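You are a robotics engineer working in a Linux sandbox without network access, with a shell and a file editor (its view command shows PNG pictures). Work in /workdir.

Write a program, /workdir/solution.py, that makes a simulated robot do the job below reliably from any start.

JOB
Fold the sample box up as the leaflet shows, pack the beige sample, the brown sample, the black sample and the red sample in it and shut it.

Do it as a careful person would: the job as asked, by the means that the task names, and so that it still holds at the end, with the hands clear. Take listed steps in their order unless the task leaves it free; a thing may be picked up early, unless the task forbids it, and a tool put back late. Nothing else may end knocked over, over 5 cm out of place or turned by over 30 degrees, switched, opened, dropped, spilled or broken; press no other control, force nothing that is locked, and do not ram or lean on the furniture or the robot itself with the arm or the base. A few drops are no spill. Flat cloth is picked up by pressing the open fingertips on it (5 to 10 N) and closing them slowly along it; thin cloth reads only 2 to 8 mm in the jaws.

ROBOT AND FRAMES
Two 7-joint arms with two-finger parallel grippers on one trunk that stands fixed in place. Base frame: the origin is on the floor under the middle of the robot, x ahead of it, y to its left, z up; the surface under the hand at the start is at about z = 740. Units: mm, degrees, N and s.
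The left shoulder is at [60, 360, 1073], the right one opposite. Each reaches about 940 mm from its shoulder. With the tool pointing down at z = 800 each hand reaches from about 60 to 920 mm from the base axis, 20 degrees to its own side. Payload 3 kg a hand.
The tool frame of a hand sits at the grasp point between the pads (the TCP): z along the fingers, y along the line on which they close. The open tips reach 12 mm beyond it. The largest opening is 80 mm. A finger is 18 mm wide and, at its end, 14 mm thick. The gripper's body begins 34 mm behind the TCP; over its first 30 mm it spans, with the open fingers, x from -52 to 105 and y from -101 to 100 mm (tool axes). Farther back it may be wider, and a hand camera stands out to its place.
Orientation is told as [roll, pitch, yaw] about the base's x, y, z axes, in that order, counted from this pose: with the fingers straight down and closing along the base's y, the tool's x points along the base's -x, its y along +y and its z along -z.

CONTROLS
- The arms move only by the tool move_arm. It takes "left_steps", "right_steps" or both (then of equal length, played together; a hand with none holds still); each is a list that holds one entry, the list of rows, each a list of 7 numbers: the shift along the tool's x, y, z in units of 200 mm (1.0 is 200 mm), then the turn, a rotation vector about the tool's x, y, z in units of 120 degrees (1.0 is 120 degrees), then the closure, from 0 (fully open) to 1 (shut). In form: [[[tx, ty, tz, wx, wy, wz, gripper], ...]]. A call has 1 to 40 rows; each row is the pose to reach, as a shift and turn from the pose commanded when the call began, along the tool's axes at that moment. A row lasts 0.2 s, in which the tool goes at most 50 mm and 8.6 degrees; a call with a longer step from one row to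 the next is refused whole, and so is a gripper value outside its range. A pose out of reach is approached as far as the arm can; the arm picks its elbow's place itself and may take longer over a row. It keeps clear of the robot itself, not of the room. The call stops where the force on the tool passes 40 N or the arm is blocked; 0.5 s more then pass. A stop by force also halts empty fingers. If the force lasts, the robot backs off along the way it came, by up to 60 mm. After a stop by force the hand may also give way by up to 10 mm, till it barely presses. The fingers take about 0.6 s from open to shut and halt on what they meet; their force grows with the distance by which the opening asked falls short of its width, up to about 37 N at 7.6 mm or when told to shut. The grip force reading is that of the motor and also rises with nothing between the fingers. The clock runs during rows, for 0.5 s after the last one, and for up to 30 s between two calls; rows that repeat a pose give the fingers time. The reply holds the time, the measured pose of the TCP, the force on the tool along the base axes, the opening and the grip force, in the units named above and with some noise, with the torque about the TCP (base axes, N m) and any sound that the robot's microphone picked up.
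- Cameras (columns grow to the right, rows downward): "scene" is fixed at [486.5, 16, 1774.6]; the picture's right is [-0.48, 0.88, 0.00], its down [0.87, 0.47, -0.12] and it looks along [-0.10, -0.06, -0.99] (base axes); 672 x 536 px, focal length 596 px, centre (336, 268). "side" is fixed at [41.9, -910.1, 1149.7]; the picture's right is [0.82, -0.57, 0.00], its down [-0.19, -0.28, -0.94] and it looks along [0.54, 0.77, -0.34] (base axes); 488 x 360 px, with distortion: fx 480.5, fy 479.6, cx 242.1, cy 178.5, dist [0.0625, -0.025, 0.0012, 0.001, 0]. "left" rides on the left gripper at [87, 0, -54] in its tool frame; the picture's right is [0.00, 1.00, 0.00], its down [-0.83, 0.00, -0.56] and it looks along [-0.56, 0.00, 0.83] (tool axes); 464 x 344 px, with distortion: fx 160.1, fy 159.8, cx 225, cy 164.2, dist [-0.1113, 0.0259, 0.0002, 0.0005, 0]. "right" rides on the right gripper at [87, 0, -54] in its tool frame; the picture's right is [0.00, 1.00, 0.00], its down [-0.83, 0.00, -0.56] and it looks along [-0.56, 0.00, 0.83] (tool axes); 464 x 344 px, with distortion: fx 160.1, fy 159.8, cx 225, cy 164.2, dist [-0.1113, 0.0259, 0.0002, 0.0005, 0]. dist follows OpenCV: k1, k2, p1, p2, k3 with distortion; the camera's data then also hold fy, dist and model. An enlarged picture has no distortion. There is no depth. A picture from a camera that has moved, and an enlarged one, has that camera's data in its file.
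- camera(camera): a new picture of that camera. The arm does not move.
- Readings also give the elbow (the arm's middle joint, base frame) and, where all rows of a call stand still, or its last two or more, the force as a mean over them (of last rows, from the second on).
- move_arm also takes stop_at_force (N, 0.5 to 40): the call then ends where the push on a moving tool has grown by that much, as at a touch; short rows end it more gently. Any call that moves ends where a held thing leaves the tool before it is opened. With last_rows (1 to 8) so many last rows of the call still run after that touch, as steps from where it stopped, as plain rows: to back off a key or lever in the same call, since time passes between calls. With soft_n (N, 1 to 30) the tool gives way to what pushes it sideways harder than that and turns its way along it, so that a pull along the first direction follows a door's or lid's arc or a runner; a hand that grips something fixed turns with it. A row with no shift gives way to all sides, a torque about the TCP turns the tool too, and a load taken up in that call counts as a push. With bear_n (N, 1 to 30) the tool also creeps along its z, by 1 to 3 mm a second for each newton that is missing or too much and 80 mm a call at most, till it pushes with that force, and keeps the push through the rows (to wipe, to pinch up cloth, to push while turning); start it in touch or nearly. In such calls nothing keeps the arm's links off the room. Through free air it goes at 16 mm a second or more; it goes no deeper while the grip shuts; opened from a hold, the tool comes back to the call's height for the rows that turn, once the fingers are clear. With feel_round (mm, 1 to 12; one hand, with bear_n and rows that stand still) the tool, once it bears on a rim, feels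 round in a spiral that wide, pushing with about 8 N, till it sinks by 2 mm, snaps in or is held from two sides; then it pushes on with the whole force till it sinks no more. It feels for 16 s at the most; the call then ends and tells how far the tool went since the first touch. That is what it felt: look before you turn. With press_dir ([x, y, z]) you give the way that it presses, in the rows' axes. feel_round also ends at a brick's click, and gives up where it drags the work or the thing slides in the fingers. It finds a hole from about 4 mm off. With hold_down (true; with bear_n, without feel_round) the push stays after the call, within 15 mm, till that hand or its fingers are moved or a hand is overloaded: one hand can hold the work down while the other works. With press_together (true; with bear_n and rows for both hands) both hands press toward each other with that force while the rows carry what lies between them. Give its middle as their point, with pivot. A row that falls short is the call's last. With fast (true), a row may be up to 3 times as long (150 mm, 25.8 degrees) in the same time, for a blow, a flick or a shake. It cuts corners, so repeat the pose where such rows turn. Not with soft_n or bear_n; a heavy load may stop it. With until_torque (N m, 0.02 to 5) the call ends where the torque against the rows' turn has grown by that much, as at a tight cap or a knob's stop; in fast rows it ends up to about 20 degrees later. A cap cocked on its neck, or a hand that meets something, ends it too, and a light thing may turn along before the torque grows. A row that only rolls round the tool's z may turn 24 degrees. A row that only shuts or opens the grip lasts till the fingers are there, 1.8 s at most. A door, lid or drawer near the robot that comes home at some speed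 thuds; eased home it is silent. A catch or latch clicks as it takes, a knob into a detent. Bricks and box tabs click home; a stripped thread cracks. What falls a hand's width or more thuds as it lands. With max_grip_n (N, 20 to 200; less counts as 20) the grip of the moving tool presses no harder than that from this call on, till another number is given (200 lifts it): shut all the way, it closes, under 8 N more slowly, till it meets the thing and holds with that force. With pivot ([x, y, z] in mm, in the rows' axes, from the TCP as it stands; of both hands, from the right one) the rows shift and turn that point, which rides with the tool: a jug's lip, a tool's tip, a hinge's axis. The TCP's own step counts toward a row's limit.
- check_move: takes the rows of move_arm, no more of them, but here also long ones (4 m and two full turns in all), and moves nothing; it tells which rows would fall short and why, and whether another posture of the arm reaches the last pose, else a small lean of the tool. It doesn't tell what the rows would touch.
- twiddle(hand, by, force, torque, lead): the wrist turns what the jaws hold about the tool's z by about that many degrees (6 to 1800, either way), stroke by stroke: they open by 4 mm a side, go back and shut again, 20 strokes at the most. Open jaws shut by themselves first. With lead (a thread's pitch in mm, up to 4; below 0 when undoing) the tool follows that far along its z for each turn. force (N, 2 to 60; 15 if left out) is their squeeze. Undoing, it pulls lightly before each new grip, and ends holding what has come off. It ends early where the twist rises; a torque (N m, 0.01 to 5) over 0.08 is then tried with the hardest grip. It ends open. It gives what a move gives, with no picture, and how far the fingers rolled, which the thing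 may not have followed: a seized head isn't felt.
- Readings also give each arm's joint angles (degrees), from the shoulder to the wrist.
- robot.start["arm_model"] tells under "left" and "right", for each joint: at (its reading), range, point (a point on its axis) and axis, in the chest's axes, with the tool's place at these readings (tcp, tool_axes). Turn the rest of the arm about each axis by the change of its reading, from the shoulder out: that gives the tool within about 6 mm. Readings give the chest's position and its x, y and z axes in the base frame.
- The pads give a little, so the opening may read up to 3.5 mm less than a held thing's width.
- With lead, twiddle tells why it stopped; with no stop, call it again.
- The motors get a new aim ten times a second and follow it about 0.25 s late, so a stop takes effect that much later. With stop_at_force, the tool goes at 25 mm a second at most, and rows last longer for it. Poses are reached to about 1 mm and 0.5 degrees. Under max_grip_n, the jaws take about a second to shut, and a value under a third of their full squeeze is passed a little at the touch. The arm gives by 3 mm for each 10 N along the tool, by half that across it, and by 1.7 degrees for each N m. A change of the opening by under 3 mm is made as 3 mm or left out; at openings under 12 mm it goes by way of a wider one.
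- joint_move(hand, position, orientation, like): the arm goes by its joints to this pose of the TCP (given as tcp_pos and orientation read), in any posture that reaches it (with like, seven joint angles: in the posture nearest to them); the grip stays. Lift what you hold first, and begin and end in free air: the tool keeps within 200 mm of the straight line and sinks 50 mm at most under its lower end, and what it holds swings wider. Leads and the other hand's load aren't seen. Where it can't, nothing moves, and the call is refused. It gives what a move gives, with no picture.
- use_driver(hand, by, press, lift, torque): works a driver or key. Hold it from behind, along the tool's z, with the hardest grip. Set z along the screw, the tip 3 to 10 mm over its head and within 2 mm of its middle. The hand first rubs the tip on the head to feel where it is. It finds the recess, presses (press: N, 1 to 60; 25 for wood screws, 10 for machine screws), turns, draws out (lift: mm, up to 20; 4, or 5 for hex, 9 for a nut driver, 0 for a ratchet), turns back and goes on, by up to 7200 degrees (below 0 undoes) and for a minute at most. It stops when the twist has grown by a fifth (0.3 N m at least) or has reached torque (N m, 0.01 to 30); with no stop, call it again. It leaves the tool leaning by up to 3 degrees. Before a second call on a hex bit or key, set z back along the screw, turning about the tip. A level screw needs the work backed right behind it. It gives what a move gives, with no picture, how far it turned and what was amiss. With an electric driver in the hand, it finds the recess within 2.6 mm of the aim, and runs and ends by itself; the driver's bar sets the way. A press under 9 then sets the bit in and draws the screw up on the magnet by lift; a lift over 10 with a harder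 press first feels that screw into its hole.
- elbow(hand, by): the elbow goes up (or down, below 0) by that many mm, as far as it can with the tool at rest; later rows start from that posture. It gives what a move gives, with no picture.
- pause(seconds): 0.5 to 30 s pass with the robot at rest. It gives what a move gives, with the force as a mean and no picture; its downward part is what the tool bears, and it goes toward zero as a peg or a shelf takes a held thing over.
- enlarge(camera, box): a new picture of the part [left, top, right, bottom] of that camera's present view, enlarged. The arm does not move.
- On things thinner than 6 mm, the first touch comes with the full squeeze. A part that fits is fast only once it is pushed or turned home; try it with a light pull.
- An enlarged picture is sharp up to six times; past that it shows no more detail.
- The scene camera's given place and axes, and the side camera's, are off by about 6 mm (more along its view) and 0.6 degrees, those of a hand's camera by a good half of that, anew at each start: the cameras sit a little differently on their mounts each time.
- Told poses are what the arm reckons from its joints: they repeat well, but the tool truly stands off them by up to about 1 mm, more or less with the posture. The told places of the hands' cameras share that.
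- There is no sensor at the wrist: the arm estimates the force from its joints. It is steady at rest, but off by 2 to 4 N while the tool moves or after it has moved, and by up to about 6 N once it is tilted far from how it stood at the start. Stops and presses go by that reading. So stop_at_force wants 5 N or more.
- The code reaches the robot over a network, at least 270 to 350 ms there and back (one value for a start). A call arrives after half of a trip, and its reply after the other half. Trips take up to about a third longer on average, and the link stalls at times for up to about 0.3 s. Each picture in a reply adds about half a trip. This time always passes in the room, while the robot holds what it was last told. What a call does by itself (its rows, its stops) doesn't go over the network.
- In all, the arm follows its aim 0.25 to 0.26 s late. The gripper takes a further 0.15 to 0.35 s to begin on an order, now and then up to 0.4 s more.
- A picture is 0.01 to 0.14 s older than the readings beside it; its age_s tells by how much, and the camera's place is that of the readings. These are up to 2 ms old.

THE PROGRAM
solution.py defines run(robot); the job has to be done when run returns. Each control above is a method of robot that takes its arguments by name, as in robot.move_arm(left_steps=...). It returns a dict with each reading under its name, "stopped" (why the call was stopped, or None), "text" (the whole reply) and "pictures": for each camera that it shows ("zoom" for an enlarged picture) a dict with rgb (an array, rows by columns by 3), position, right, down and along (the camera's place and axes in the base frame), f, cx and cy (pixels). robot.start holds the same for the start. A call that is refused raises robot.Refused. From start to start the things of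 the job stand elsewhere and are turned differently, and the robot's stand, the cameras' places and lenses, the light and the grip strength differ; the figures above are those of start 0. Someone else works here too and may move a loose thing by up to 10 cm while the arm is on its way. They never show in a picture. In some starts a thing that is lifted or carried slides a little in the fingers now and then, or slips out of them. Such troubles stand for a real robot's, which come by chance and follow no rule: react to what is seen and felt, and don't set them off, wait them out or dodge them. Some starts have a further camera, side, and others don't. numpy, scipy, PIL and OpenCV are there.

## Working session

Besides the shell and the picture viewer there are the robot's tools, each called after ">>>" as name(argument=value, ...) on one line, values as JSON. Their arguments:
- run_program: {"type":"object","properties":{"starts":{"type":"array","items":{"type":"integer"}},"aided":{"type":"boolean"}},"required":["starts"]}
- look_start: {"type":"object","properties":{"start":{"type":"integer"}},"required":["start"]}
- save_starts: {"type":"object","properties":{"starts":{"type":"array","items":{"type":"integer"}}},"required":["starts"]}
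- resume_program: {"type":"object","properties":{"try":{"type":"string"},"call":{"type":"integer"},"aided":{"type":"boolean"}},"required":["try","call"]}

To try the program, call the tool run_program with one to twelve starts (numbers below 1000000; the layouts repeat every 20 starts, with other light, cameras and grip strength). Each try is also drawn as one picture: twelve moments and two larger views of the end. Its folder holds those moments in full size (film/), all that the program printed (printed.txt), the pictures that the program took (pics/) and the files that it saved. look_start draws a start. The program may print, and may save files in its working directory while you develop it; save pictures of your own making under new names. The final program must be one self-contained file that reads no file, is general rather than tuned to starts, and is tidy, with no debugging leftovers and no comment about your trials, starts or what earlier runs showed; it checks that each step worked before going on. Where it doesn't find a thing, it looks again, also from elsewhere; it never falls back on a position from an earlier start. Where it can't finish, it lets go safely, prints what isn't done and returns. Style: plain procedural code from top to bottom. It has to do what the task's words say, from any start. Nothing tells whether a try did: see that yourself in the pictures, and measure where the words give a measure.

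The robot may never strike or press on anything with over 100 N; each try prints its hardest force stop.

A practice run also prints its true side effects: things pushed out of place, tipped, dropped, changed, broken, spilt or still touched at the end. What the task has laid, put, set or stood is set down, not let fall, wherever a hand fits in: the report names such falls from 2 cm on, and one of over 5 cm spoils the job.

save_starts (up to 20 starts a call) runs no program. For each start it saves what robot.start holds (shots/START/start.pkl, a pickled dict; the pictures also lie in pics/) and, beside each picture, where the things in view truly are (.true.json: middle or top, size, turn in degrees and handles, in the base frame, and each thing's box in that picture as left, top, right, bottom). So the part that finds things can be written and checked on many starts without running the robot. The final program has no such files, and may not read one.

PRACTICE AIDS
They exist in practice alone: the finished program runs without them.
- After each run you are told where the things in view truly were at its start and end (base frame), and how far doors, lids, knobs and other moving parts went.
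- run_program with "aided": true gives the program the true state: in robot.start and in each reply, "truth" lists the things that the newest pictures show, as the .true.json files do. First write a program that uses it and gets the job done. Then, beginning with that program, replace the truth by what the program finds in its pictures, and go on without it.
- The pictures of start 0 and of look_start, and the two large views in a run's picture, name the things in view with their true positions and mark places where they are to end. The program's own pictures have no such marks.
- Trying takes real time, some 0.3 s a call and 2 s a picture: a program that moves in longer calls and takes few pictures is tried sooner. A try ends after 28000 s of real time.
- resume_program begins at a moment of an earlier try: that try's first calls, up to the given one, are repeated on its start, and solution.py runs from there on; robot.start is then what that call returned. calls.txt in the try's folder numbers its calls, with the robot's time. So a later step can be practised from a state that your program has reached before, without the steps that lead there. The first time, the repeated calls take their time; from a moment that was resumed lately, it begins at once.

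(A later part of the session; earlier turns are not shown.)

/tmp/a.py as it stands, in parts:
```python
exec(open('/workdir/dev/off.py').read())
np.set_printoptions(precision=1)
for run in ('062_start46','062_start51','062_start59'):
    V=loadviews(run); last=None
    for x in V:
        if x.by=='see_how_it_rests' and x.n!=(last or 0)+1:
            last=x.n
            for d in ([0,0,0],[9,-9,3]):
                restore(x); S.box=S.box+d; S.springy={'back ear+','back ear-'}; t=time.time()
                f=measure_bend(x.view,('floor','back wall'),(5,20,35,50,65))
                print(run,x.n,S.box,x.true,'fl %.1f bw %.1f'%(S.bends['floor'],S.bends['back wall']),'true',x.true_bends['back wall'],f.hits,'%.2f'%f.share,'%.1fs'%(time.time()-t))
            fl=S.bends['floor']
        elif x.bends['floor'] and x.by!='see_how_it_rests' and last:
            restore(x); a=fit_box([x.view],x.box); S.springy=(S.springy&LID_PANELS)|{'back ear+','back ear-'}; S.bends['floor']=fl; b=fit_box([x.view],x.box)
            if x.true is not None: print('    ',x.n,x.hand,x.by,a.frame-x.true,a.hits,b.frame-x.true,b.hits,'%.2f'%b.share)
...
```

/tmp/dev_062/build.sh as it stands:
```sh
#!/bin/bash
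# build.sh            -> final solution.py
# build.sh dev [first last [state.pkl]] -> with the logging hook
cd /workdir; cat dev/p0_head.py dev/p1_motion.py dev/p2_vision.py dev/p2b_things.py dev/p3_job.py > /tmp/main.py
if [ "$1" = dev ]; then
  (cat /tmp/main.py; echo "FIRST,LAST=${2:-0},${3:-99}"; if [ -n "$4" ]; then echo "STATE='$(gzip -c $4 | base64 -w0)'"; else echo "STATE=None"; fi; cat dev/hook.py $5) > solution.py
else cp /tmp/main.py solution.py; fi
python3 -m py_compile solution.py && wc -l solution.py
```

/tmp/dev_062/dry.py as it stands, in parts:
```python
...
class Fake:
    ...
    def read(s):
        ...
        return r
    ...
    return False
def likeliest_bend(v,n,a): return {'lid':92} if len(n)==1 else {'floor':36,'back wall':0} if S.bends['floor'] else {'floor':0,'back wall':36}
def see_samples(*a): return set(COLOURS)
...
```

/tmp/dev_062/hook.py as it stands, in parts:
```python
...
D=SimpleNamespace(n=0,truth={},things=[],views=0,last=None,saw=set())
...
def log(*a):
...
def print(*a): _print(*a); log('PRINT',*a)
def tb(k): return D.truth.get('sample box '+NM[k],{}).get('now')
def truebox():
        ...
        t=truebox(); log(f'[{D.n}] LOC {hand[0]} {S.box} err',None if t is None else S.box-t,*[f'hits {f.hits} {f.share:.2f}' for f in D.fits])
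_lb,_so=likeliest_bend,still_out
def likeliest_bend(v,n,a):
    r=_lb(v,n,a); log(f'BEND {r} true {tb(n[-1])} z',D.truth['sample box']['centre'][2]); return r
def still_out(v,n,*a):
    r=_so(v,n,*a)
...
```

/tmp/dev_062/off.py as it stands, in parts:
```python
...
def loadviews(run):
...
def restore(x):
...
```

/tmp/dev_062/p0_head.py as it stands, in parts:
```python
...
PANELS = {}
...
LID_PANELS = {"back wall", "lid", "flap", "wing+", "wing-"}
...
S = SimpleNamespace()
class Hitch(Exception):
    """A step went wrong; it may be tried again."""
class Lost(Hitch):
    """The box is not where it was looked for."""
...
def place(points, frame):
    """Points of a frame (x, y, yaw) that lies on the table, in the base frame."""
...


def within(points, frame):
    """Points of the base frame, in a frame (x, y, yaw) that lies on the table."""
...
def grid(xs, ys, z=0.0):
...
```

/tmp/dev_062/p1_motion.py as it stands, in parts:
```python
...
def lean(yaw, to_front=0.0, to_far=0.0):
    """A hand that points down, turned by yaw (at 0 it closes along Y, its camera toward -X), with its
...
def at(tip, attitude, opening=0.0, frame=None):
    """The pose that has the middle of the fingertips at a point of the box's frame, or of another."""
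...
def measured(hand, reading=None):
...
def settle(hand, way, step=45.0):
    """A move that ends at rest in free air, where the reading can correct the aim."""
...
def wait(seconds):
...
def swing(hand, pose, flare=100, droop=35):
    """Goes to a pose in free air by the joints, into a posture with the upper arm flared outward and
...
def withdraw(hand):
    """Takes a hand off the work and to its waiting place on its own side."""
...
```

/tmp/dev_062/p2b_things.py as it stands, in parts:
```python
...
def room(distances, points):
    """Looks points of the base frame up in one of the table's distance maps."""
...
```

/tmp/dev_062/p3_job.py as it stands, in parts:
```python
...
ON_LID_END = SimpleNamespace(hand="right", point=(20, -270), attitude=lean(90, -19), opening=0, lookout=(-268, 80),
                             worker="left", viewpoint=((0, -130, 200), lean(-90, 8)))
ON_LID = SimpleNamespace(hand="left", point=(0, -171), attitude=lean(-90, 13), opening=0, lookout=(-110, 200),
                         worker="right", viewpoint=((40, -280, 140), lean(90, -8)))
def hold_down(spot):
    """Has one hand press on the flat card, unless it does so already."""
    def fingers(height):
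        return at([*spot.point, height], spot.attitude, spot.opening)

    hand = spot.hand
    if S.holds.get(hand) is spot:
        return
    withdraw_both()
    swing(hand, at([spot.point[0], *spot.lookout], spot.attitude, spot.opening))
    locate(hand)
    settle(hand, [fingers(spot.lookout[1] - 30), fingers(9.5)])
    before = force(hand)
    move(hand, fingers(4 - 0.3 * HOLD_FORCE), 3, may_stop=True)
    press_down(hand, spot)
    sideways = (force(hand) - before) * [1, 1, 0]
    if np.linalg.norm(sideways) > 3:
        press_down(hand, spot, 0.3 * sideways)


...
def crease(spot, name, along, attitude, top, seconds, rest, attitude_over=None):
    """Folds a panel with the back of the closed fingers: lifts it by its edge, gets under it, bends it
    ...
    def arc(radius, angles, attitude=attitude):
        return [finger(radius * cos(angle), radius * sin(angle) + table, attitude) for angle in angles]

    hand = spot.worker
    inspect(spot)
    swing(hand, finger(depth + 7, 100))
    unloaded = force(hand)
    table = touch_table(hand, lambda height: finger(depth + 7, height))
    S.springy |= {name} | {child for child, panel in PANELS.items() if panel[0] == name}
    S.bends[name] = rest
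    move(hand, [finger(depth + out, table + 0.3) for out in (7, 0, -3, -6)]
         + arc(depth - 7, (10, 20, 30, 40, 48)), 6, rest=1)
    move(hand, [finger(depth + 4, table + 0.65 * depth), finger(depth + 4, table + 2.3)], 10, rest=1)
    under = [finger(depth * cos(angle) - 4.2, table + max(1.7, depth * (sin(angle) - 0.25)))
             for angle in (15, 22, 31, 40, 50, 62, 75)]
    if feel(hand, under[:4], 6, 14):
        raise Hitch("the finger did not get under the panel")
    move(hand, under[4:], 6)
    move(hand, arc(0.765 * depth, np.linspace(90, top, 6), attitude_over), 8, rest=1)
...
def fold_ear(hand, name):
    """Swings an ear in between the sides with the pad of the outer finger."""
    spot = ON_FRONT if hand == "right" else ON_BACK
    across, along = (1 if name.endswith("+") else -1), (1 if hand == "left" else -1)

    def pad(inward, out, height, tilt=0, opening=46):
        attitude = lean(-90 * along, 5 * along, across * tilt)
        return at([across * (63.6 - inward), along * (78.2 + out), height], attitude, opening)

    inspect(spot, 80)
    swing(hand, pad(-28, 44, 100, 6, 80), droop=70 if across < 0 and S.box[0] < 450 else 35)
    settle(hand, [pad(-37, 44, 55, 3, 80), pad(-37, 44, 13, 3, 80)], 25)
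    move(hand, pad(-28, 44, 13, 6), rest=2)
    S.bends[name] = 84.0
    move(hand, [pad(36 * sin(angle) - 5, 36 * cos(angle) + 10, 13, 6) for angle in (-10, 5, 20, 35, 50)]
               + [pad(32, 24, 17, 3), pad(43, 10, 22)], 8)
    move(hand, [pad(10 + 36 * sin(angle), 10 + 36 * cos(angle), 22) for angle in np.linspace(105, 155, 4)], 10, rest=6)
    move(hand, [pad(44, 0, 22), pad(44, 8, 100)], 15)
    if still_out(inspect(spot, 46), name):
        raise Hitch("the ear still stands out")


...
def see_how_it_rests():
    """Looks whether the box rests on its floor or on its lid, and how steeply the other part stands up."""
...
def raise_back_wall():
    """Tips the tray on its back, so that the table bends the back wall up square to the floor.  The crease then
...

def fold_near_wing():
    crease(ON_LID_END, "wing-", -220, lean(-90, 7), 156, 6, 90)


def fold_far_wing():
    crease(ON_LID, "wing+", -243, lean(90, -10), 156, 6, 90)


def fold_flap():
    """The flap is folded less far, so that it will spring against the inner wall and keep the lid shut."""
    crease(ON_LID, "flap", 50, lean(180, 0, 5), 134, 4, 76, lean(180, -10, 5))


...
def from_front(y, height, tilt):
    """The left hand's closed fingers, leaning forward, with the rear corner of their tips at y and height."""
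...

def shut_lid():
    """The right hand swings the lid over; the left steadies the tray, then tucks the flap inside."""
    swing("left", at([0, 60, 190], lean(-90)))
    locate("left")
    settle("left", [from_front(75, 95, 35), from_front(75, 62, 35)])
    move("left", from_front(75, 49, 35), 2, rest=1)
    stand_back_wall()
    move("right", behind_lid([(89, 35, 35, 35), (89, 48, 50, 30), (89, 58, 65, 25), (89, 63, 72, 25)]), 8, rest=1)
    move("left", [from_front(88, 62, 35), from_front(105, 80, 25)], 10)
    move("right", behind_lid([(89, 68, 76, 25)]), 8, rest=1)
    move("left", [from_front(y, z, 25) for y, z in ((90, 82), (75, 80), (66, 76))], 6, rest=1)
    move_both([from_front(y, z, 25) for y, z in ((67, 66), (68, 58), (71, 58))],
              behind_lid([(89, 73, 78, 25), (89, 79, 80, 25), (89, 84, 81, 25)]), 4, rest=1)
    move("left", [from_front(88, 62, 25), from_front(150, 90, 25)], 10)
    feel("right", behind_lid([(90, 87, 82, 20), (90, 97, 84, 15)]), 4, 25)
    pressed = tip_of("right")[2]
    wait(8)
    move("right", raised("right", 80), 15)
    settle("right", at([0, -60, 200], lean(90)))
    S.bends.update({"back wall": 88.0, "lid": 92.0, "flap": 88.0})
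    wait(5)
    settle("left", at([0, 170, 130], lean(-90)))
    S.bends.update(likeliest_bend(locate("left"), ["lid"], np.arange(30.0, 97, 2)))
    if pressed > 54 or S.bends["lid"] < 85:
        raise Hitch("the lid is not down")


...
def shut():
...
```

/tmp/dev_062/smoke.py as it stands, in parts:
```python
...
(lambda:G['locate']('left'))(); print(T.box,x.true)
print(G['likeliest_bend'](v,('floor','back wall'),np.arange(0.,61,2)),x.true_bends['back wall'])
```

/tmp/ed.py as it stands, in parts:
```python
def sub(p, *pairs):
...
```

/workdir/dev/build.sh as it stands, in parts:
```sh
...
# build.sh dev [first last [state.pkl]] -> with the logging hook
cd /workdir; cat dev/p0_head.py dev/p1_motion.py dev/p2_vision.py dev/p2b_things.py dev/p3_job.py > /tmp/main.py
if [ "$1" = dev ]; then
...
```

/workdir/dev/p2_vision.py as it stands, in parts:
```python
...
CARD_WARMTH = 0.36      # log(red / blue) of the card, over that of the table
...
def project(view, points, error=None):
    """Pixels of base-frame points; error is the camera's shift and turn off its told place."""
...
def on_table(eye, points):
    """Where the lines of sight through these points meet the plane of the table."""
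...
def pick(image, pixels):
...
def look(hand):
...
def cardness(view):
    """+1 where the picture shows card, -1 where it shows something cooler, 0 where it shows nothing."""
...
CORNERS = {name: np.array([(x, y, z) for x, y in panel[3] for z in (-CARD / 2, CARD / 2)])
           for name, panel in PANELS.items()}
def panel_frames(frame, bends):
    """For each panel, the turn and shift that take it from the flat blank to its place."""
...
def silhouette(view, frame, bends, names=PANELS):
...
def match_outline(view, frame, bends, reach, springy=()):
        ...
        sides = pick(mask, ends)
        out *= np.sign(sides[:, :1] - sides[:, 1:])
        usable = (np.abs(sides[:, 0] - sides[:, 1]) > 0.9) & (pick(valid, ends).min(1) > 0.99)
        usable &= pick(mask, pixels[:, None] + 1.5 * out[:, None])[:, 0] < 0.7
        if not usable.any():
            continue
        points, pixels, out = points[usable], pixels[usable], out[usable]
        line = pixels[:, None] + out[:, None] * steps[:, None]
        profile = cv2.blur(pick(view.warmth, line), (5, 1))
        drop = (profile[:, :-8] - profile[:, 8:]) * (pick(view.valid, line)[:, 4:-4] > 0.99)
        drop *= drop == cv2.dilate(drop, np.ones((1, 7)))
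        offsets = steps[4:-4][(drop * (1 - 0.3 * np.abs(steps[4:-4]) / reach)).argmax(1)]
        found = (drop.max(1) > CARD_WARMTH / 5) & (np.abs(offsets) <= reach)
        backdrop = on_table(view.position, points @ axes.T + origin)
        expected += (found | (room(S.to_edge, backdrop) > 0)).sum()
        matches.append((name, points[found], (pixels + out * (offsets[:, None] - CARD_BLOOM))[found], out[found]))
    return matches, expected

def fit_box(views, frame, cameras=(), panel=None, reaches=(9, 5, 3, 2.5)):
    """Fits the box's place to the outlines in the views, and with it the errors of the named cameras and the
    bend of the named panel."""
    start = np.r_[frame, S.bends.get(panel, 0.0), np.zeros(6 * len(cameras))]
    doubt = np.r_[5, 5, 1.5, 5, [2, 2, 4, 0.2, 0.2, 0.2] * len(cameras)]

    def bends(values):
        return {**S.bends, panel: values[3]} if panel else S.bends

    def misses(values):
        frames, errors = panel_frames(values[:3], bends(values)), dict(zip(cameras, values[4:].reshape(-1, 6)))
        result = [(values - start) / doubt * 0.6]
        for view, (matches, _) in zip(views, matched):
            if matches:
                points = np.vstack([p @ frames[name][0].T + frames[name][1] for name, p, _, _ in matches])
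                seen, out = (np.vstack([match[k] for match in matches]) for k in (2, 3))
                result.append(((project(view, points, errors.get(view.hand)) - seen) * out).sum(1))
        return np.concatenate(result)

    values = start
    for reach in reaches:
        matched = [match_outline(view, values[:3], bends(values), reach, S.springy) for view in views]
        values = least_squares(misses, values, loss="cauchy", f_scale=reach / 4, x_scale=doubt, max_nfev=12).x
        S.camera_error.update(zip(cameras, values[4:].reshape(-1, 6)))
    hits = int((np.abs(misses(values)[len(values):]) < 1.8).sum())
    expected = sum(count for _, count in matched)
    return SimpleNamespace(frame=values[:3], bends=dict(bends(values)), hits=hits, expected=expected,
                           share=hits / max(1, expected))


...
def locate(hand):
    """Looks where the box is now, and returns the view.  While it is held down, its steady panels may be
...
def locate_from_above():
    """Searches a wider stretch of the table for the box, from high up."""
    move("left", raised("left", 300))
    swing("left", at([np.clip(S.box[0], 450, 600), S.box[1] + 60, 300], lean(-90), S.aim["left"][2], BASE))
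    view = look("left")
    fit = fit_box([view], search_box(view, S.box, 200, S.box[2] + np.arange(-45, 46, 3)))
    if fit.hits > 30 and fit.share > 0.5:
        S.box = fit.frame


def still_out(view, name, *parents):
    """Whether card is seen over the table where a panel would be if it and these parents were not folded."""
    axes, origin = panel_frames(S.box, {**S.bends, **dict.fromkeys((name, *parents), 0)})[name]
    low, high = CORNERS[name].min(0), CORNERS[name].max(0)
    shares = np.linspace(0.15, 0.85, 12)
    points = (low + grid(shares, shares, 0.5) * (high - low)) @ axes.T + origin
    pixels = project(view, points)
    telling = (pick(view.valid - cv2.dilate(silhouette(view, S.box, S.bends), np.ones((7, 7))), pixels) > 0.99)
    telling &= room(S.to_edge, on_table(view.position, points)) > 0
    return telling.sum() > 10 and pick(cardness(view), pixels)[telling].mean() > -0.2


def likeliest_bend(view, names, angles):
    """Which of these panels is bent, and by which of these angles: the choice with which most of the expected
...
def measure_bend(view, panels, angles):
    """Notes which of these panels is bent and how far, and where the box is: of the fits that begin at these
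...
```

```bash
cd /workdir && sed -i "s/if x.by=='see_how_it_rests' and x.n!=(last or 0)+1:/if x.by in('let_tray_go','set_tray_down'):/; s/elif x.bends\['floor'\] and x.by!='see_how_it_rests' and last:/elif x.bends['floor'] and last and x.n>last+1:/" /tmp/a.py && python3 /tmp/a.py
```

```text
062_start46 251 [488.7 -26.4  -1. ] None fl 37.6 bw 0.0 true 38.7 256 0.99 0.5s
062_start46 251 [488.7 -26.4  -1. ] None fl 37.6 bw 0.0 true 38.7 255 0.99 0.5s
     255 right locate [ 0.6  0.6 -0.4] 125 [ 1.   0.7 -0.5] 135 0.94
     262 left locate [ 2.3 -0.9 -0.6] 88 [ 2.7 -0.4 -0.7] 122 0.96
     274 left locate [ 1.8 -1.1 -0.3] 44 [ 2.6  1.5 -0.6] 82 0.95
     280 left locate [493.8 -26.1  -1.8] 80 [492.4 -24.9  -1.5] 121 0.98
     286 right locate [ 2.5  0.7 -0.9] 78 [ 2.5  0.7 -0.9] 78 1.00
     298 right locate [ 0.5  0.4 -0.3] 43 [ 0.5  0.4 -0.3] 43 1.00
     299 right locate [ 0.7  0.4 -0.4] 43 [ 0.7  0.4 -0.4] 43 1.00
     311 right locate [ 1.2  0.3 -0.7] 0 [ 1.2  0.3 -0.7] 0 0.00
062_start46 318 [491.4 -24.7  -2.2] None fl 35.6 bw 0.0 true 37.4 225 0.92 0.5s
062_start46 318 [491.4 -24.6  -2.2] None fl 35.7 bw 0.0 true 37.4 225 0.92 0.5s
062_start46 334 [489.2 -18.9  -3.5] [489.7 -19.1  -3.3] fl 0.0 bw 32.1 true 35.3 202 0.89 0.6s
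062_start46 334 [488.6 -27.6  -3.5] [489.7 -19.1  -3.3] fl 0.0 bw 32.8 true 35.3 177 0.74 0.6s
062_start46 338 [489.5 -19.2  -3.5] [489.7 -19.1  -3.3] fl 0.0 bw 32.3 true 35.3 206 0.89 0.6s
062_start46 338 [488.5 -28.   -3.8] [489.7 -19.1  -3.3] fl 0.0 bw 29.8 true 35.3 186 0.79 0.6s
062_start51 251 [450.4 -27.2   0.2] None fl 38.1 bw 0.0 true 39.0 239 0.97 0.5s
062_start51 251 [450.5 -27.2   0.2] None fl 38.1 bw 0.0 true 39.0 239 0.97 0.5s
     255 right locate [ 1.  -0.6 -0.1] 110 [ 1.1 -0.5 -0.2] 122 0.84
     262 left locate [ 0.5 -2.  -0.2] 74 [-1.6 -1.8  0.3] 109 0.88
     274 left locate [ 0.4 -2.4 -0.2] 44 [-3.5 -2.8  0.8] 74 0.89
     279 left locate [454.4 -28.4  -0.8] 81 [450.9 -27.   -0. ] 118 0.94
     285 right locate [ 2.8  0.3 -0.6] 77 [ 2.8  0.3 -0.6] 77 1.00
     297 right locate [ 1.7 -0.5 -0.4] 43 [ 1.7 -0.5 -0.4] 43 1.00
     298 right locate [ 1.7 -0.5 -0.4] 43 [ 1.7 -0.5 -0.4] 43 1.00
     310 right locate [ 1.7 -0.5 -0.4] 0 [ 1.7 -0.5 -0.4] 0 0.00
062_start51 317 [449.2 -22.   -0.5] None fl 38.0 bw 0.0 true 37.1 214 0.90 0.5s
062_start51 317 [451.  -25.4  -0.4] None fl 36.1 bw 0.0 true 37.1 223 0.96 0.6s
062_start51 333 [446.5 -21.9  -2.1] [449.4 -21.1  -1.9] fl 0.0 bw 31.8 true 34.3 201 0.93 0.5s
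062_start51 333 [446.4 -21.9  -2. ] [449.4 -21.1  -1.9] fl 0.0 bw 31.9 true 34.3 199 0.91 0.6s
062_start59 238 [649.3 -26.7   0.5] None fl 38.1 bw 0.0 true 38.9 239 0.93 0.4s
062_start59 238 [649.3 -26.7   0.4] None fl 38.1 bw 0.0 true 38.9 238 0.93 0.5s
     242 right locate [-0.2  0.2  0.1] 106 [ 0.6  0.2 -0. ] 124 0.98
     249 left locate [-0.2 -2.4  0.1] 83 [-2.  -1.7  0.6] 109 0.86
     267 right locate [-0.5 -0.1  0.2] 80 [ 0.6 -0.1  0. ] 97 0.99
     273 left locate [-0.5 -2.2  0.2] 45 [-2.1 -0.2  0.5] 75 0.91
     285 left locate [ 0.5 -2.3 -0.2] 44 [-0.8 -1.3  0.1] 74 0.89
     291 left locate [649.1 -28.4  -0.1] 80 [648.1 -27.    0.2] 111 0.89
     297 right locate [ 0.3 -1.4 -0. ] 79 [ 0.3 -1.4 -0. ] 79 1.00
     309 right locate [-0.5 -0.2  0.1] 43 [-0.5 -0.2  0.1] 43 1.00
     310 right locate [-0.4 -0.1  0.1] 43 [-0.4 -0.1  0.1] 43 1.00
     322 right locate [-0.4 -1.1  0.1] 0 [-0.4 -1.1  0.1] 0 0.00
062_start59 329 [648.6 -26.1  -0.5] None fl 36.0 bw 0.0 true 36.5 216 0.90 0.6s
062_start59 329 [648.6 -26.1  -0.5] None fl 36.0 bw 0.0 true 36.5 210 0.88 0.6s
062_start59 345 [648.  -24.1   0.6] [649.7 -23.1   0.1] fl 0.0 bw 32.6 true 35.0 204 0.85 0.6s
062_start59 345 [649.8 -33.    0.6] [649.7 -23.1   0.1] fl 0.0 bw 30.2 true 35.0 209 0.89 0.6s
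```

```bash
cd /workdir && nproc && cat > /tmp/clip.py <<'E'
exec(open('/workdir/dev/off.py').read())
import os
from multiprocessing import Pool
def job(run):
    V=loadviews(run); out=[]; rng=np.random.default_rng(0)
    for x in V:
        if x.by not in('locate','let_tray_go','set_tray_down') or x.true is None or x.tint is None: continue
        restore(x)
        if '059' in run and x.bends['back wall'] and abs(x.bends['back wall']-(x.true_bends['back wall'] or 0))>8: continue
        w=x.view.warmth.copy(); ds=[np.zeros(3)]+[rng.uniform(-1,1,3)*[10,10,3] for _ in range(3)]; r=[]
        for clip in (9,1.0,0.85,0.7):
            x.view.warmth=np.minimum(w,S.tint[x.hand][1]+clip*CARD_WARMTH)
            F=[fit_box([x.view],x.true+d) for d in ds]
            r.append([[*(f.frame-x.true),f.hits,f.share] for f in F])
        tip=within(measured(x.hand,x.reading)[0],x.true)
        key=(x.hand[0],int(round(tip[1]/30)*30),int(round(tip[2]/30)*30),'side' if x.bends['side+'] else '', 'fw' if x.bends['front wall'] else '','bw' if x.bends['back wall'] else '','fl' if x.bends['floor'] else '','wing' if x.bends['wing-'] else '')
        if F[0].expected>=30: out.append((key,r,run,x.n))
    return out
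runs=[os.path.basename(d) for d in sorted(glob.glob('/workdir/runs/059_*')+glob.glob('/workdir/runs/062_*'))]
with Pool(4) as p: R=sum(p.map(job,runs),[])
pickle.dump(R,open('/tmp/clip.pkl','wb'))
import collections
G=collections.defaultdict(list)
for k,r,*_ in R: G[k].append(r)
for k,v in sorted(G.items(),key=lambda kv:-len(kv[1])):
    if len(v)<3: continue
    v=np.array(v); e=np.hypot(v[...,0],v[...,1])
    print(' '.join(map(str,k)),len(v),' | '.join(f'{e[:,c,0].mean():.1f} {e[:,c,0].max():.1f} p{(e[:,c,1:]>5).mean()*100:.0f}% s{v[:,c,0,4].min():.2f}' for c in range(4)))
E
OMP_NUM_THREADS=1 timeout 560 python3 /tmp/clip.py
```

```text
2
r -210 150 side     115 1.4 3.0 p0% s0.89 | 1.4 3.0 p0% s0.88 | 1.5 3.1 p0% s0.88 | 1.6 3.3 p0% s0.90
r -210 120      76 1.8 3.4 p0% s0.67 | 1.8 3.4 p0% s0.66 | 1.8 3.5 p0% s0.72 | 1.9 3.7 p0% s0.70
l 120 150 side     75 1.0 2.3 p0% s0.95 | 1.0 2.3 p0% s0.92 | 1.0 2.8 p0% s0.88 | 1.0 3.3 p0% s0.76
r -270 150 side fw   wing 36 1.1 2.5 p6% s1.00 | 1.1 2.5 p6% s1.00 | 1.2 2.6 p7% s1.00 | 1.3 3.2 p8% s1.00
l 0 90 side fw bw  wing 28 1.7 2.2 p23% s0.72 | 1.6 2.1 p19% s0.72 | 1.5 2.1 p24% s0.72 | 1.4 2.3 p29% s0.72
l 90 150      16 1.2 2.3 p0% s0.91 | 1.2 2.3 p0% s0.91 | 1.2 2.1 p0% s0.94 | 1.2 2.0 p0% s0.94
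r -210 150      16 1.4 2.1 p0% s0.96 | 1.4 2.1 p0% s0.96 | 1.4 2.1 p0% s0.95 | 1.5 2.3 p0% s0.93
r -90 150 side     15 1.2 1.8 p0% s0.97 | 1.2 1.8 p0% s0.98 | 1.2 1.8 p0% s0.98 | 1.2 1.9 p0% s0.97
l -120 150 side fw   wing 15 2.3 3.7 p0% s0.73 | 2.2 3.5 p0% s0.89 | 2.3 3.7 p0% s0.97 | 2.7 4.0 p0% s0.96
l 150 150 side fw bw  wing 15 1.9 3.9 p0% s1.00 | 1.5 3.7 p0% s1.00 | 1.2 3.3 p0% s0.99 | 1.0 2.9 p0% s1.00
r -270 90 side fw    12 1.1 2.1 p0% s0.93 | 1.1 2.1 p0% s0.92 | 1.2 2.2 p0% s0.92 | 1.3 2.4 p0% s0.85
l -120 150 side fw    12 2.1 3.6 p0% s0.83 | 2.0 3.3 p0% s0.98 | 2.0 3.3 p0% s0.94 | 1.8 3.1 p0% s0.86
l 60 150 side fw   wing 12 1.7 2.8 p0% s0.75 | 1.5 2.8 p0% s0.86 | 1.3 2.8 p0% s0.82 | 1.1 2.9 p0% s0.82
l 30 90 side fw bw  wing 12 1.6 2.9 p0% s0.88 | 1.3 2.2 p0% s0.98 | 1.2 2.0 p0% s0.99 | 1.0 1.7 p3% s0.99
l 30 180 side fw bw  wing 11 1.6 3.5 p0% s0.80 | 1.3 2.4 p0% s1.00 | 1.1 2.5 p0% s1.00 | 1.0 2.6 p0% s1.00
l 60 210 side fw bw  wing 10 2.0 3.5 p0% s0.82 | 1.5 3.0 p0% s1.00 | 1.3 3.0 p0% s1.00 | 1.1 3.2 p0% s0.99
r -270 150 side fw  fl wing 9 1.4 2.9 p0% s1.00 | 1.4 2.8 p0% s1.00 | 1.4 2.8 p0% s1.00 | 1.6 3.3 p0% s1.00
l -30 240 side fw bw  wing 8 6.3 13.2 p38% s0.59 | 3.3 9.7 p25% s0.70 | 2.8 8.0 p12% s0.73 | 2.3 6.4 p12% s0.75
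l 90 150 side     5 1.0 1.1 p0% s0.93 | 1.0 1.1 p0% s0.93 | 1.0 1.2 p0% s0.93 | 1.2 1.4 p0% s0.93
l -120 210 side fw  fl wing 4 2.1 2.3 p0% s1.00 | 2.2 2.3 p0% s1.00 | 2.5 2.6 p0% s1.00 | 3.0 3.7 p0% s1.00
r 60 180 side fw   wing 3 2.2 2.7 p0% s0.87 | 0.8 1.6 p0% s1.00 | 0.8 1.4 p0% s1.00 | 0.9 1.4 p0% s1.00
r 60 150 side fw   wing 3 1.4 1.6 p0% s0.83 | 1.3 1.5 p0% s0.96 | 1.2 1.7 p0% s1.00 | 1.0 1.9 p0% s1.00
r 90 180 side fw   wing 3 1.9 2.2 p0% s0.82 | 1.5 2.5 p0% s1.00 | 1.7 3.0 p0% s1.00 | 1.8 3.3 p0% s1.00
r 90 150 side fw   wing 3 1.6 2.3 p0% s0.80 | 1.7 2.4 p0% s0.90 | 1.7 2.5 p0% s0.98 | 1.7 2.6 p0% s0.98
r 90 180 side fw    3 1.6 2.0 p0% s0.92 | 1.0 1.7 p0% s0.95 | 1.1 1.7 p0% s0.95 | 1.3 1.5 p0% s0.86
r -270 90 side fw  fl  3 0.7 1.1 p0% s0.86 | 0.7 1.1 p0% s0.86 | 0.7 1.1 p0% s0.85 | 0.7 1.3 p0% s0.83
l -120 210 side fw  fl  3 2.2 2.3 p0% s0.86 | 2.1 2.3 p0% s0.83 | 2.2 2.3 p0% s0.79 | 2.7 3.6 p0% s0.67
```

```bash
cd /workdir && python3 - <<'E'
exec(open('/tmp/ed.py').read())
sub('p2_vision.py','profile = cv2.blur(pick(view.warmth, line), (5, 1))','profile = cv2.blur(np.minimum(pick(view.warmth, line), S.tint[view.hand][1] + CARD_WARMTH), (5, 1))')
E
cat > /tmp/a.py <<'E'
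exec(open('/workdir/dev/off.py').read())
import os
np.set_printoptions(precision=1)
for run in [os.path.basename(d) for d in sorted(glob.glob('/workdir/runs/05[6789]_*')+glob.glob('/workdir/runs/062_*'))]:
    try: V=loadviews(run)
    except Exception as e: continue
    for x in V:
        if x.bends['lid']>80 and x.hand=='left' and x.true is not None and within(measured('left',x.reading)[0],x.true)[1]>120:
            restore(x); S.box=fit_box([x.view],S.box).frame; a=likeliest_bend(x.view,['lid'],np.arange(30.,97,2))['lid']
            f=measure_bend(x.view,['lid'],(30,45,60,75,90))
            print(run,x.n,S.box-x.true,'old',a,'new %.1f'%S.bends['lid'],'true',x.true_bends['back wall'],x.true_bends['lid'],f.hits,'%.2f'%f.share)
E
python3 /tmp/a.py
```

```text
056_start1 440 [-0.7 -0.7  0.2] old 88.0 new 75.0 true 87.2 92.2 96 0.96
056_start15 466 [ 0.1 -1.9  0. ] old 88.0 new 60.0 true 87.2 92.1 120 0.98
056_start2 501 [-1.  -0.9  0.4] old 88.0 new 30.0 true 87.2 91.7 126 1.00
056_start9 439 [-0.9 -1.7 -0.2] old 88.0 new 30.0 true 50.6 46.1 129 1.00
056_start9 464 [-1.5 -2.4  0. ] old 88.0 new 30.0 true 50.4 46.4 127 1.00
056_start9 489 [-1.1 -1.7 -0.5] old 88.0 new 30.0 true 87.2 92.2 125 0.99
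057_start10 364 [-0.2 -1.7  0.6] old 88.0 new 30.0 true 87.2 91.6 125 1.00
057_start11 391 [-1.2 -1.8 -0.3] old 88.0 new 30.0 true 87.4 94.2 126 1.00
057_start12 368 [-1.9 -1.1 -0.4] old 88.0 new 30.0 true 87.2 91.9 127 0.99
057_start14 399 [ 0.5 -0.7 -0.5] old 88.0 new 30.0 true 87.2 91.8 124 1.00
057_start16 405 [ 0.3 -0.8 -0.7] old 88.0 new 30.0 true 87.2 91.9 126 1.00
057_start17 397 [-1.  -0.5 -0.6] old 88.0 new 30.0 true 87.4 93.8 124 1.00
057_start3 404 [-0.3 -1.9 -0.3] old 88.0 new 30.0 true 87.3 93.5 126 1.00
057_start5 387 [-1.2 -2.1 -0.7] old 88.0 new 30.0 true 87.3 92.9 127 1.00
058_start20 366 [-0.7 -0.9 -0. ] old 88.0 new 30.0 true 87.3 92.4 122 1.00
058_start21 747 [-0.2 -3.7 -0.6] old 86.0 new 75.0 true 87.2 91.9 94 0.95
058_start22 426 [-1.2 -2.2  0. ] old 88.0 new 30.0 true 87.2 91.5 122 1.00
058_start26 393 [ 0.2 -0.9 -0.1] old 88.0 new 30.0 true 87.2 91.6 128 1.00
058_start27 388 [-0.9 -0.4  0.2] old 88.0 new 60.0 true 87.4 94.3 116 0.97
058_start28 392 [-0.9 -1.6  0.3] old 88.0 new 30.0 true 87.2 91.9 127 0.98
058_start33 384 [ 0.4 -0.3  0.1] old 88.0 new 90.0 true 87.4 94.5 94 0.99
058_start35 401 [-0.3  0.2 -0.1] old 88.0 new 30.0 true 87.3 92.4 126 1.00
058_start38 393 [-1.2 -1.7 -0. ] old 88.0 new 30.0 true 87.2 92.2 123 1.00
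058_start39 364 [-0.1 -1.8  0.4] old 88.0 new 30.0 true 87.2 91.8 127 1.00
059_start21 435 [ 2.3 -0.9 -0.1] old 88.0 new 30.0 true 87.3 93.2 105 0.88
059_start23 369 [-2.  -1.1  0.1] old 88.0 new 60.0 true 87.2 91.5 119 0.98
059_start24 408 [-0.  -2.2 -0.6] old 88.0 new 30.0 true 87.3 92.3 130 1.00
059_start25 399 [-0.7 -1.6 -0. ] old 88.0 new 30.0 true 87.4 94.3 123 1.00
059_start27 385 [-0.6 -0.9  0.4] old 88.0 new 30.0 true 87.2 92.2 127 1.00
059_start29 409 [ 1.3 -1.8  0.2] old 88.0 new 30.0 true 87.5 95.0 113 0.90
059_start30 415 [-0.2 -0.6 -0.2] old 88.0 new 30.0 true 87.2 92.1 127 1.00
059_start31 427 [-0.  -1.8 -0.1] old 88.0 new 30.0 true 87.3 92.8 126 1.00
059_start32 438 [-1.3 -0.3  0. ] old 88.0 new 30.0 true 87.2 92.1 128 1.00
059_start34 377 [ 0.8 -2.1  0.6] old 88.0 new 30.0 true 87.4 93.9 124 0.97
059_start36 431 [-0.7 -1.2 -0.1] old 88.0 new 60.0 true 87.3 93.2 120 1.00
059_start37 395 [-0.3 -0.8  0.1] old 88.0 new 30.0 true 87.2 91.6 125 1.00
062_start46 425 [-1.3 -0.1 -0.9] old 88.0 new 30.0 true 87.2 91.5 124 0.99
062_start51 427 [-2.3 -2.8 -0.4] old 88.0 new 30.0 true 88.0 94.5 122 0.97
062_start59 432 [-0.2 -1.3  0.4] old 88.0 new 30.0 true 87.2 91.4 125 0.99
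```

```bash
cd /workdir && python3 - <<'E'
exec(open('/tmp/ed.py').read())
s=open('dev/p2_vision.py').read()
s=s[:s.index('def still_out(')]
s+='''def card_seen(view, points):
    """Whether card is seen at those of these points that lie over the table and that the box should not hide."""
    pixels = project(view, points)
    telling = pick(view.valid - cv2.dilate(silhouette(view, S.box, S.bends), np.ones((7, 7))), pixels) > 0.99
    telling &= room(S.to_edge, on_table(view.position, points)) > 0
    return telling.sum() > 10 and pick(cardness(view), pixels)[telling].mean() > -0.2


def still_out(view, name, *parents):
    """Whether card is seen where a panel would be if it and these parents were not folded."""
    axes, origin = panel_frames(S.box, {**S.bends, **dict.fromkeys((name, *parents), 0)})[name]
    low, high = CORNERS[name].min(0), CORNERS[name].max(0)
    shares = np.linspace(0.15, 0.85, 12)
    return card_seen(view, (low + grid(shares, shares, 0.5) * (high - low)) @ axes.T + origin)
'''
open('dev/p2_vision.py','w').write(s)
sub('p2_vision.py','def fit_box(views, frame, cameras=(), panel=None, reaches','def fit_box(views, frame, cameras=(), slant=None, reaches',
'''    """Fits the box's place to the outlines in the views, and with it the errors of the named cameras and the
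    bend of the named panel."""
    start = np.r_[frame, S.bends.get(panel, 0.0), np.zeros(6 * len(cameras))]''',
'''    """Fits the box's place to the outlines in the views, and with it the errors of the named cameras, or the slant
    of the floor or the back wall, which is given as the panel and a first guess."""
    start = np.r_[frame, slant[1] if slant else 0.0, np.zeros(6 * len(cameras))]''',
'return {**S.bends, panel: values[3]} if panel else S.bends','return {**S.bends, "floor": 0.0, "back wall": 0.0, slant[0]: values[3]} if slant else S.bends',
'''    return SimpleNamespace(frame=values[:3], bends=dict(bends(values)), hits=hits, expected=expected,
                           share=hits / max(1, expected))''','''    return SimpleNamespace(frame=values[:3], bends=bends(values), hits=hits, expected=expected,
                           share=hits / max(1, expected))''')
sub('p3_job.py',
'''    view = look("left")
    S.bends.update(likeliest_bend(view, ("floor", "back wall"), np.arange(0.0, 61, 2)))
    S.springy = set(PANELS) - LID_PANELS if S.bends["floor"] else LID_PANELS | {"back ear+", "back ear-"}
    locate("left")
''','''    view, S.springy = look("left"), {"back ear+", "back ear-"}
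    fits = [fit_box([view], S.box, slant=(panel, angle))
            for panel in ("floor", "back wall") for angle in (5, 20, 35, 50, 65)]
    fit = max(fits, key=lambda fit: 2 * fit.hits - fit.expected)
    if fit.share < 0.6:
        raise Lost("the box was not seen clearly")
    S.box, S.bends = fit.frame, fit.bends
    S.springy |= set(PANELS) - LID_PANELS if S.bends["floor"] else LID_PANELS
''',
'''def fold_near_wing():
    crease(ON_LID_END, "wing-", -220, lean(-90, 7), 156, 6, 90)


def fold_far_wing():
    crease(ON_LID, "wing+", -243, lean(90, -10), 156, 6, 90)
''','''def hold_lid(spot):
    """Holds the lid down at a spot; if the tray has come down on its floor, it is first tipped back again."""
    if S.holds.get(spot.hand) is not spot:
        see_how_it_rests()
        if S.bends["floor"] < 24:
            raise_back_wall()
    hold_down(spot)


def fold_near_wing():
    hold_lid(ON_LID_END)
    crease(ON_LID_END, "wing-", -220, lean(-90, 7), 156, 6, 90)


def fold_far_wing():
    hold_lid(ON_LID)
    crease(ON_LID, "wing+", -243, lean(90, -10), 156, 6, 90)
''',
'''keep the lid shut."""
''','''keep the lid shut."""
    hold_lid(ON_LID)
''',
'swing(hand, at([spot.point[0], *spot.lookout], spot.attitude, spot.opening))','swing(hand, at([spot.point[0], *spot.lookout], spot.attitude, spot.opening), droop=60 if spot is ON_LID_END else 35)',
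'''    S.springy |= {name} | {child for child, panel in PANELS.items() if panel[0] == name}
    S.bends[name] = rest
''','''    ears = [child for child, panel in PANELS.items() if panel[0] == name]
    S.springy |= {name, *ears}
    S.bends.update({name: rest, **dict.fromkeys(ears, -25.0)})
''',
'''    swing(hand, pad(-28, 44, 100, 6, 80), droop=70 if across < 0 and S.box[0] < 450 else 35)
    settle(hand, [pad(-37, 44, 55, 3, 80), pad(-37, 44, 13, 3, 80)], 25)
''','''    swing(hand, pad(-28, 44, 100, 6, 80), droop=70 if across < 0 and S.box[0] < 450 else 35)
    if hand == "right" and across < 0 and S.box[0] < 400:
        settle(hand, pad(-28, 44, 13, 6, 80), 25)
    else:
        settle(hand, [pad(-37, 44, 55, 3, 80), pad(-37, 44, 13, 3, 80)], 25)
''',
'settle("left", [from_front(75, 95, 35), from_front(75, 62, 35)])','settle("left", [from_front(130, 140, 35), from_front(75, 62, 35)])',
'''    settle("right", at([0, -60, 200], lean(90)))
    S.bends.update({"back wall": 88.0, "lid": 92.0, "flap": 88.0})
    wait(5)
    settle("left", at([0, 170, 130], lean(-90)))
    S.bends.update(likeliest_bend(locate("left"), ["lid"], np.arange(30.0, 97, 2)))
    if pressed > 54 or S.bends["lid"] < 85:
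        raise Hitch("the lid is not down")
''','''    settle("right", at([0, -60, 200], lean(90), 80))
    withdraw("left")
    wait(5)
    if pressed > 54 or lid_stands_up():
        raise Hitch("the lid is not down")
''',
'''def shut_lid():''','''def lid_stands_up():
    """Looks from behind whether the lid hides the table that should be seen just over the front wall."""
    S.bends.update({"back wall": 88.0, "lid": 92.0, "flap": 88.0})
    S.springy = set()
    return card_seen(locate("right"), place(grid(np.linspace(-60, 60, 12), np.linspace(135, 170, 12)), S.box))


def shut_lid():''')
E
diff <(grep -A12 'def fold_ear' /tmp/dev_060/p3_job.py | tail -6) /dev/null; grep -n -A6 'swing(hand, pad' /tmp/dev_060/p3_job.py; grep -n "springy" dev/p*.py
```

```text
1,6d0
<     attempt("lock the front wall", lock_front_wall)
< 
< 
< def fold_lid():
<     attempt("fold the near wing", fold_near_wing)
<     attempt("fold the far wing", fold_far_wing)
235:        swing(hand, pads(start, 110)[hand])
236-    for _ in range(14):
237-        locate("right")
238-        off = S.work - S.box
239-        if abs(off[0]) < 6 and abs(off[1]) < 10 and abs(off[2]) < 2:
240-            return
241-        start = S.box
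--
368:    swing(hand, pad(-28, 44, 100, 6, 80), droop=70 if across < 0 and S.box[0] < 450 else 35)
369-    settle(hand, pad(-28, 44, 13, 6, 80))
370-    set_opening(hand, 46)
371-    S.bends[name] = 84.0
372-    move(hand, [pad(36 * sin(angle) - 5, 36 * cos(angle) + 10, 13, 6) for angle in (-10, 5, 20, 35, 50)]
373-               + [pad(32, 24, 17, 3), pad(43, 10, 22)], 8)
374-    move(hand, [pad(10 + 36 * sin(angle), 10 + 36 * cos(angle), 22) for angle in np.linspace(105, 155, 4)], 10, rest=6)
dev/p2_vision.py:129:def match_outline(view, frame, bends, reach, springy=()):
dev/p2_vision.py:131:    The springy panels, whose angles are only roughly known, take no part, and beyond the table's edge
dev/p2_vision.py:135:    valid = view.valid * (1 - cv2.dilate(silhouette(view, frame, bends, springy), np.ones((7, 7))))
dev/p2_vision.py:186:        matched = [match_outline(view, values[:3], bends(values), reach, S.springy) for view in views]
dev/p3_job.py:337:    S.springy |= {name, *ears}
dev/p3_job.py:474:    S.springy |= {"front wall", "wall top", "inner wall", "tab+", "tab-"}
dev/p3_job.py:484:    S.springy = {"back ear+", "back ear-"}
dev/p3_job.py:501:    view, S.springy = look("left"), {"back ear+", "back ear-"}
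dev/p3_job.py:508:    S.springy |= set(PANELS) - LID_PANELS if S.bends["floor"] else LID_PANELS
dev/p3_job.py:679:    S.springy = set()
dev/p3_job.py:767:    S.bends, S.springy = dict.fromkeys(PANELS, 0.0), set()
```

```bash
cd /workdir && grep "LOC" runs/062_start46/log.txt | tail -7; python3 - <<'E'
exec(open('/tmp/ed.py').read())
sub('p3_job.py',
'''    """Looks from behind whether the lid hides the table that should be seen just over the front wall."""
    S.bends.update({"back wall": 88.0, "lid": 92.0, "flap": 88.0})
    S.springy = set()
    return card_seen(locate("right"), place(grid(np.linspace(-60, 60, 12), np.linspace(135, 170, 12)), S.box))
''','''    """Finds the box from the front, then looks from behind whether its lid hides the table beyond the front wall."""
    S.bends.update({"back wall": 88.0, "lid": 92.0, "flap": 88.0})
    settle("right", at([0, -60, 200], lean(90), 80))
    settle("left", at([0, 170, 130], lean(-90)))
    locate("left")
    withdraw("left")
    wait(3)
    return card_seen(look("right"), place(grid(np.linspace(-60, 60, 12), np.linspace(135, 170, 12)), S.box))
''',
'''    settle("right", at([0, -60, 200], lean(90), 80))
    withdraw("left")
    wait(5)
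    if pressed > 54 or lid_stands_up():''','''    if lid_stands_up() or pressed > 54:''')
sub('hook.py','''_lb,_so=likeliest_bend,still_out
def likeliest_bend(v,n,a):
    r=_lb(v,n,a); log(f'BEND {r} true {tb(n[-1])} z',D.truth['sample box']['centre'][2]); return r
''','''_sr,_so,_cs=see_how_it_rests,still_out,card_seen
def see_how_it_rests():
    try: _sr()
    finally: t=truebox(); log('BEND floor %.1f bw %.1f'%(S.bends['floor'],S.bends['back wall']),'true',tb('back wall'),'z',D.truth['sample box']['centre'][2],S.box,None if t is None else S.box-t)
def card_seen(v,P):
    px=project(v,P); t=pick(v.valid-cv2.dilate(silhouette(v,S.box,S.bends),np.ones((7,7))),px)>0.99; t&=room(S.to_edge,on_table(v.position,P))>0
    log('CARD',t.sum(),'%.2f'%pick(cardness(v),px)[t].mean() if t.any() else '-'); return _cs(v,P)
''')
sub('dry.py',"def likeliest_bend(v,n,a): return {'lid':92} if len(n)==1 else {'floor':36,'back wall':0} if S.bends['floor'] else {'floor':0,'back wall':36}",
"def card_seen(*a): return False\ndef fit_box(v,f,slant): return SimpleNamespace(frame=f,hits=99,expected=99,share=1,bends={**S.bends,**({'floor':37,'back wall':0} if S.bends['floor'] else {'floor':0,'back wall':36})})")
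sub('smoke.py',"print(G['likeliest_bend'](v,('floor','back wall'),np.arange(0.,61,2)),x.true_bends['back wall'])","f=G['fit_box']([v],T.box,slant=('back wall',35)); print(f.frame,f.bends['back wall'],G['still_out'](v,'side+'))")
E
dev/build.sh dev && python3 dev/smoke.py && python3 dev/dry.py 365 400 650; awk 'length>120{print FILENAME": "FNR}' dev/p?_*.py dev/p2b_things.py
```

```text
[339] LOC l [488.7 -19. -3.8] err [-1. 0.1 -0.5] hits 87 0.78 hits 84 0.77
[350] LOC l [490.8 -19.3 -4. ] err [1. -0.1 -0.6] hits 88 0.90
[366] LOC l [490.6 -19.3 -3.9] err [0.8 -0.1 -0.4] hits 94 0.88
[382] LOC l [490.6 -19.4 -3.9] err [0.8 -0.2 -0.5] hits 76 0.86
[398] LOC l [490.6 -19.4 -3.9] err [0.8 -0.2 -0.5] hits 107 0.92
[405] LOC l [488.8 -19.1 -3.7] err [-1. 0. -0.3] hits 123 0.86
[425] LOC l [490.1 -10.2 -3.8] err [-0.9 -0.2 -0.8] hits 91 1.00
1582 solution.py
0.8980138
0.8165103
[436.7 -21.5  -2.6] [437.3 -20.9  -2.6]
[436.7 -21.5  -2.6] 35.0 False
365 ('crease', 1038) gap=2 Lhand-Rhand4
365 ('crease', 1041) gap=3 Lhand-Rhand4
365 ('fold_ear', 1069) gap=2 Lhand-Rhand4
658.8000000000053
400 ('crease', 1038) gap=2 Lhand-Rhand4
400 ('crease', 1041) gap=3 Lhand-Rhand4
400 ('fold_ear', 1069) gap=2 Lhand-Rhand4
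656.100000000005
650 ('crease', 1038) gap=2 Lhand-Rhand4
650 ('crease', 1041) gap=3 Lhand-Rhand4
650 ('fold_ear', 1069) gap=2 Lhand-Rhand4
656.6000000000047
```

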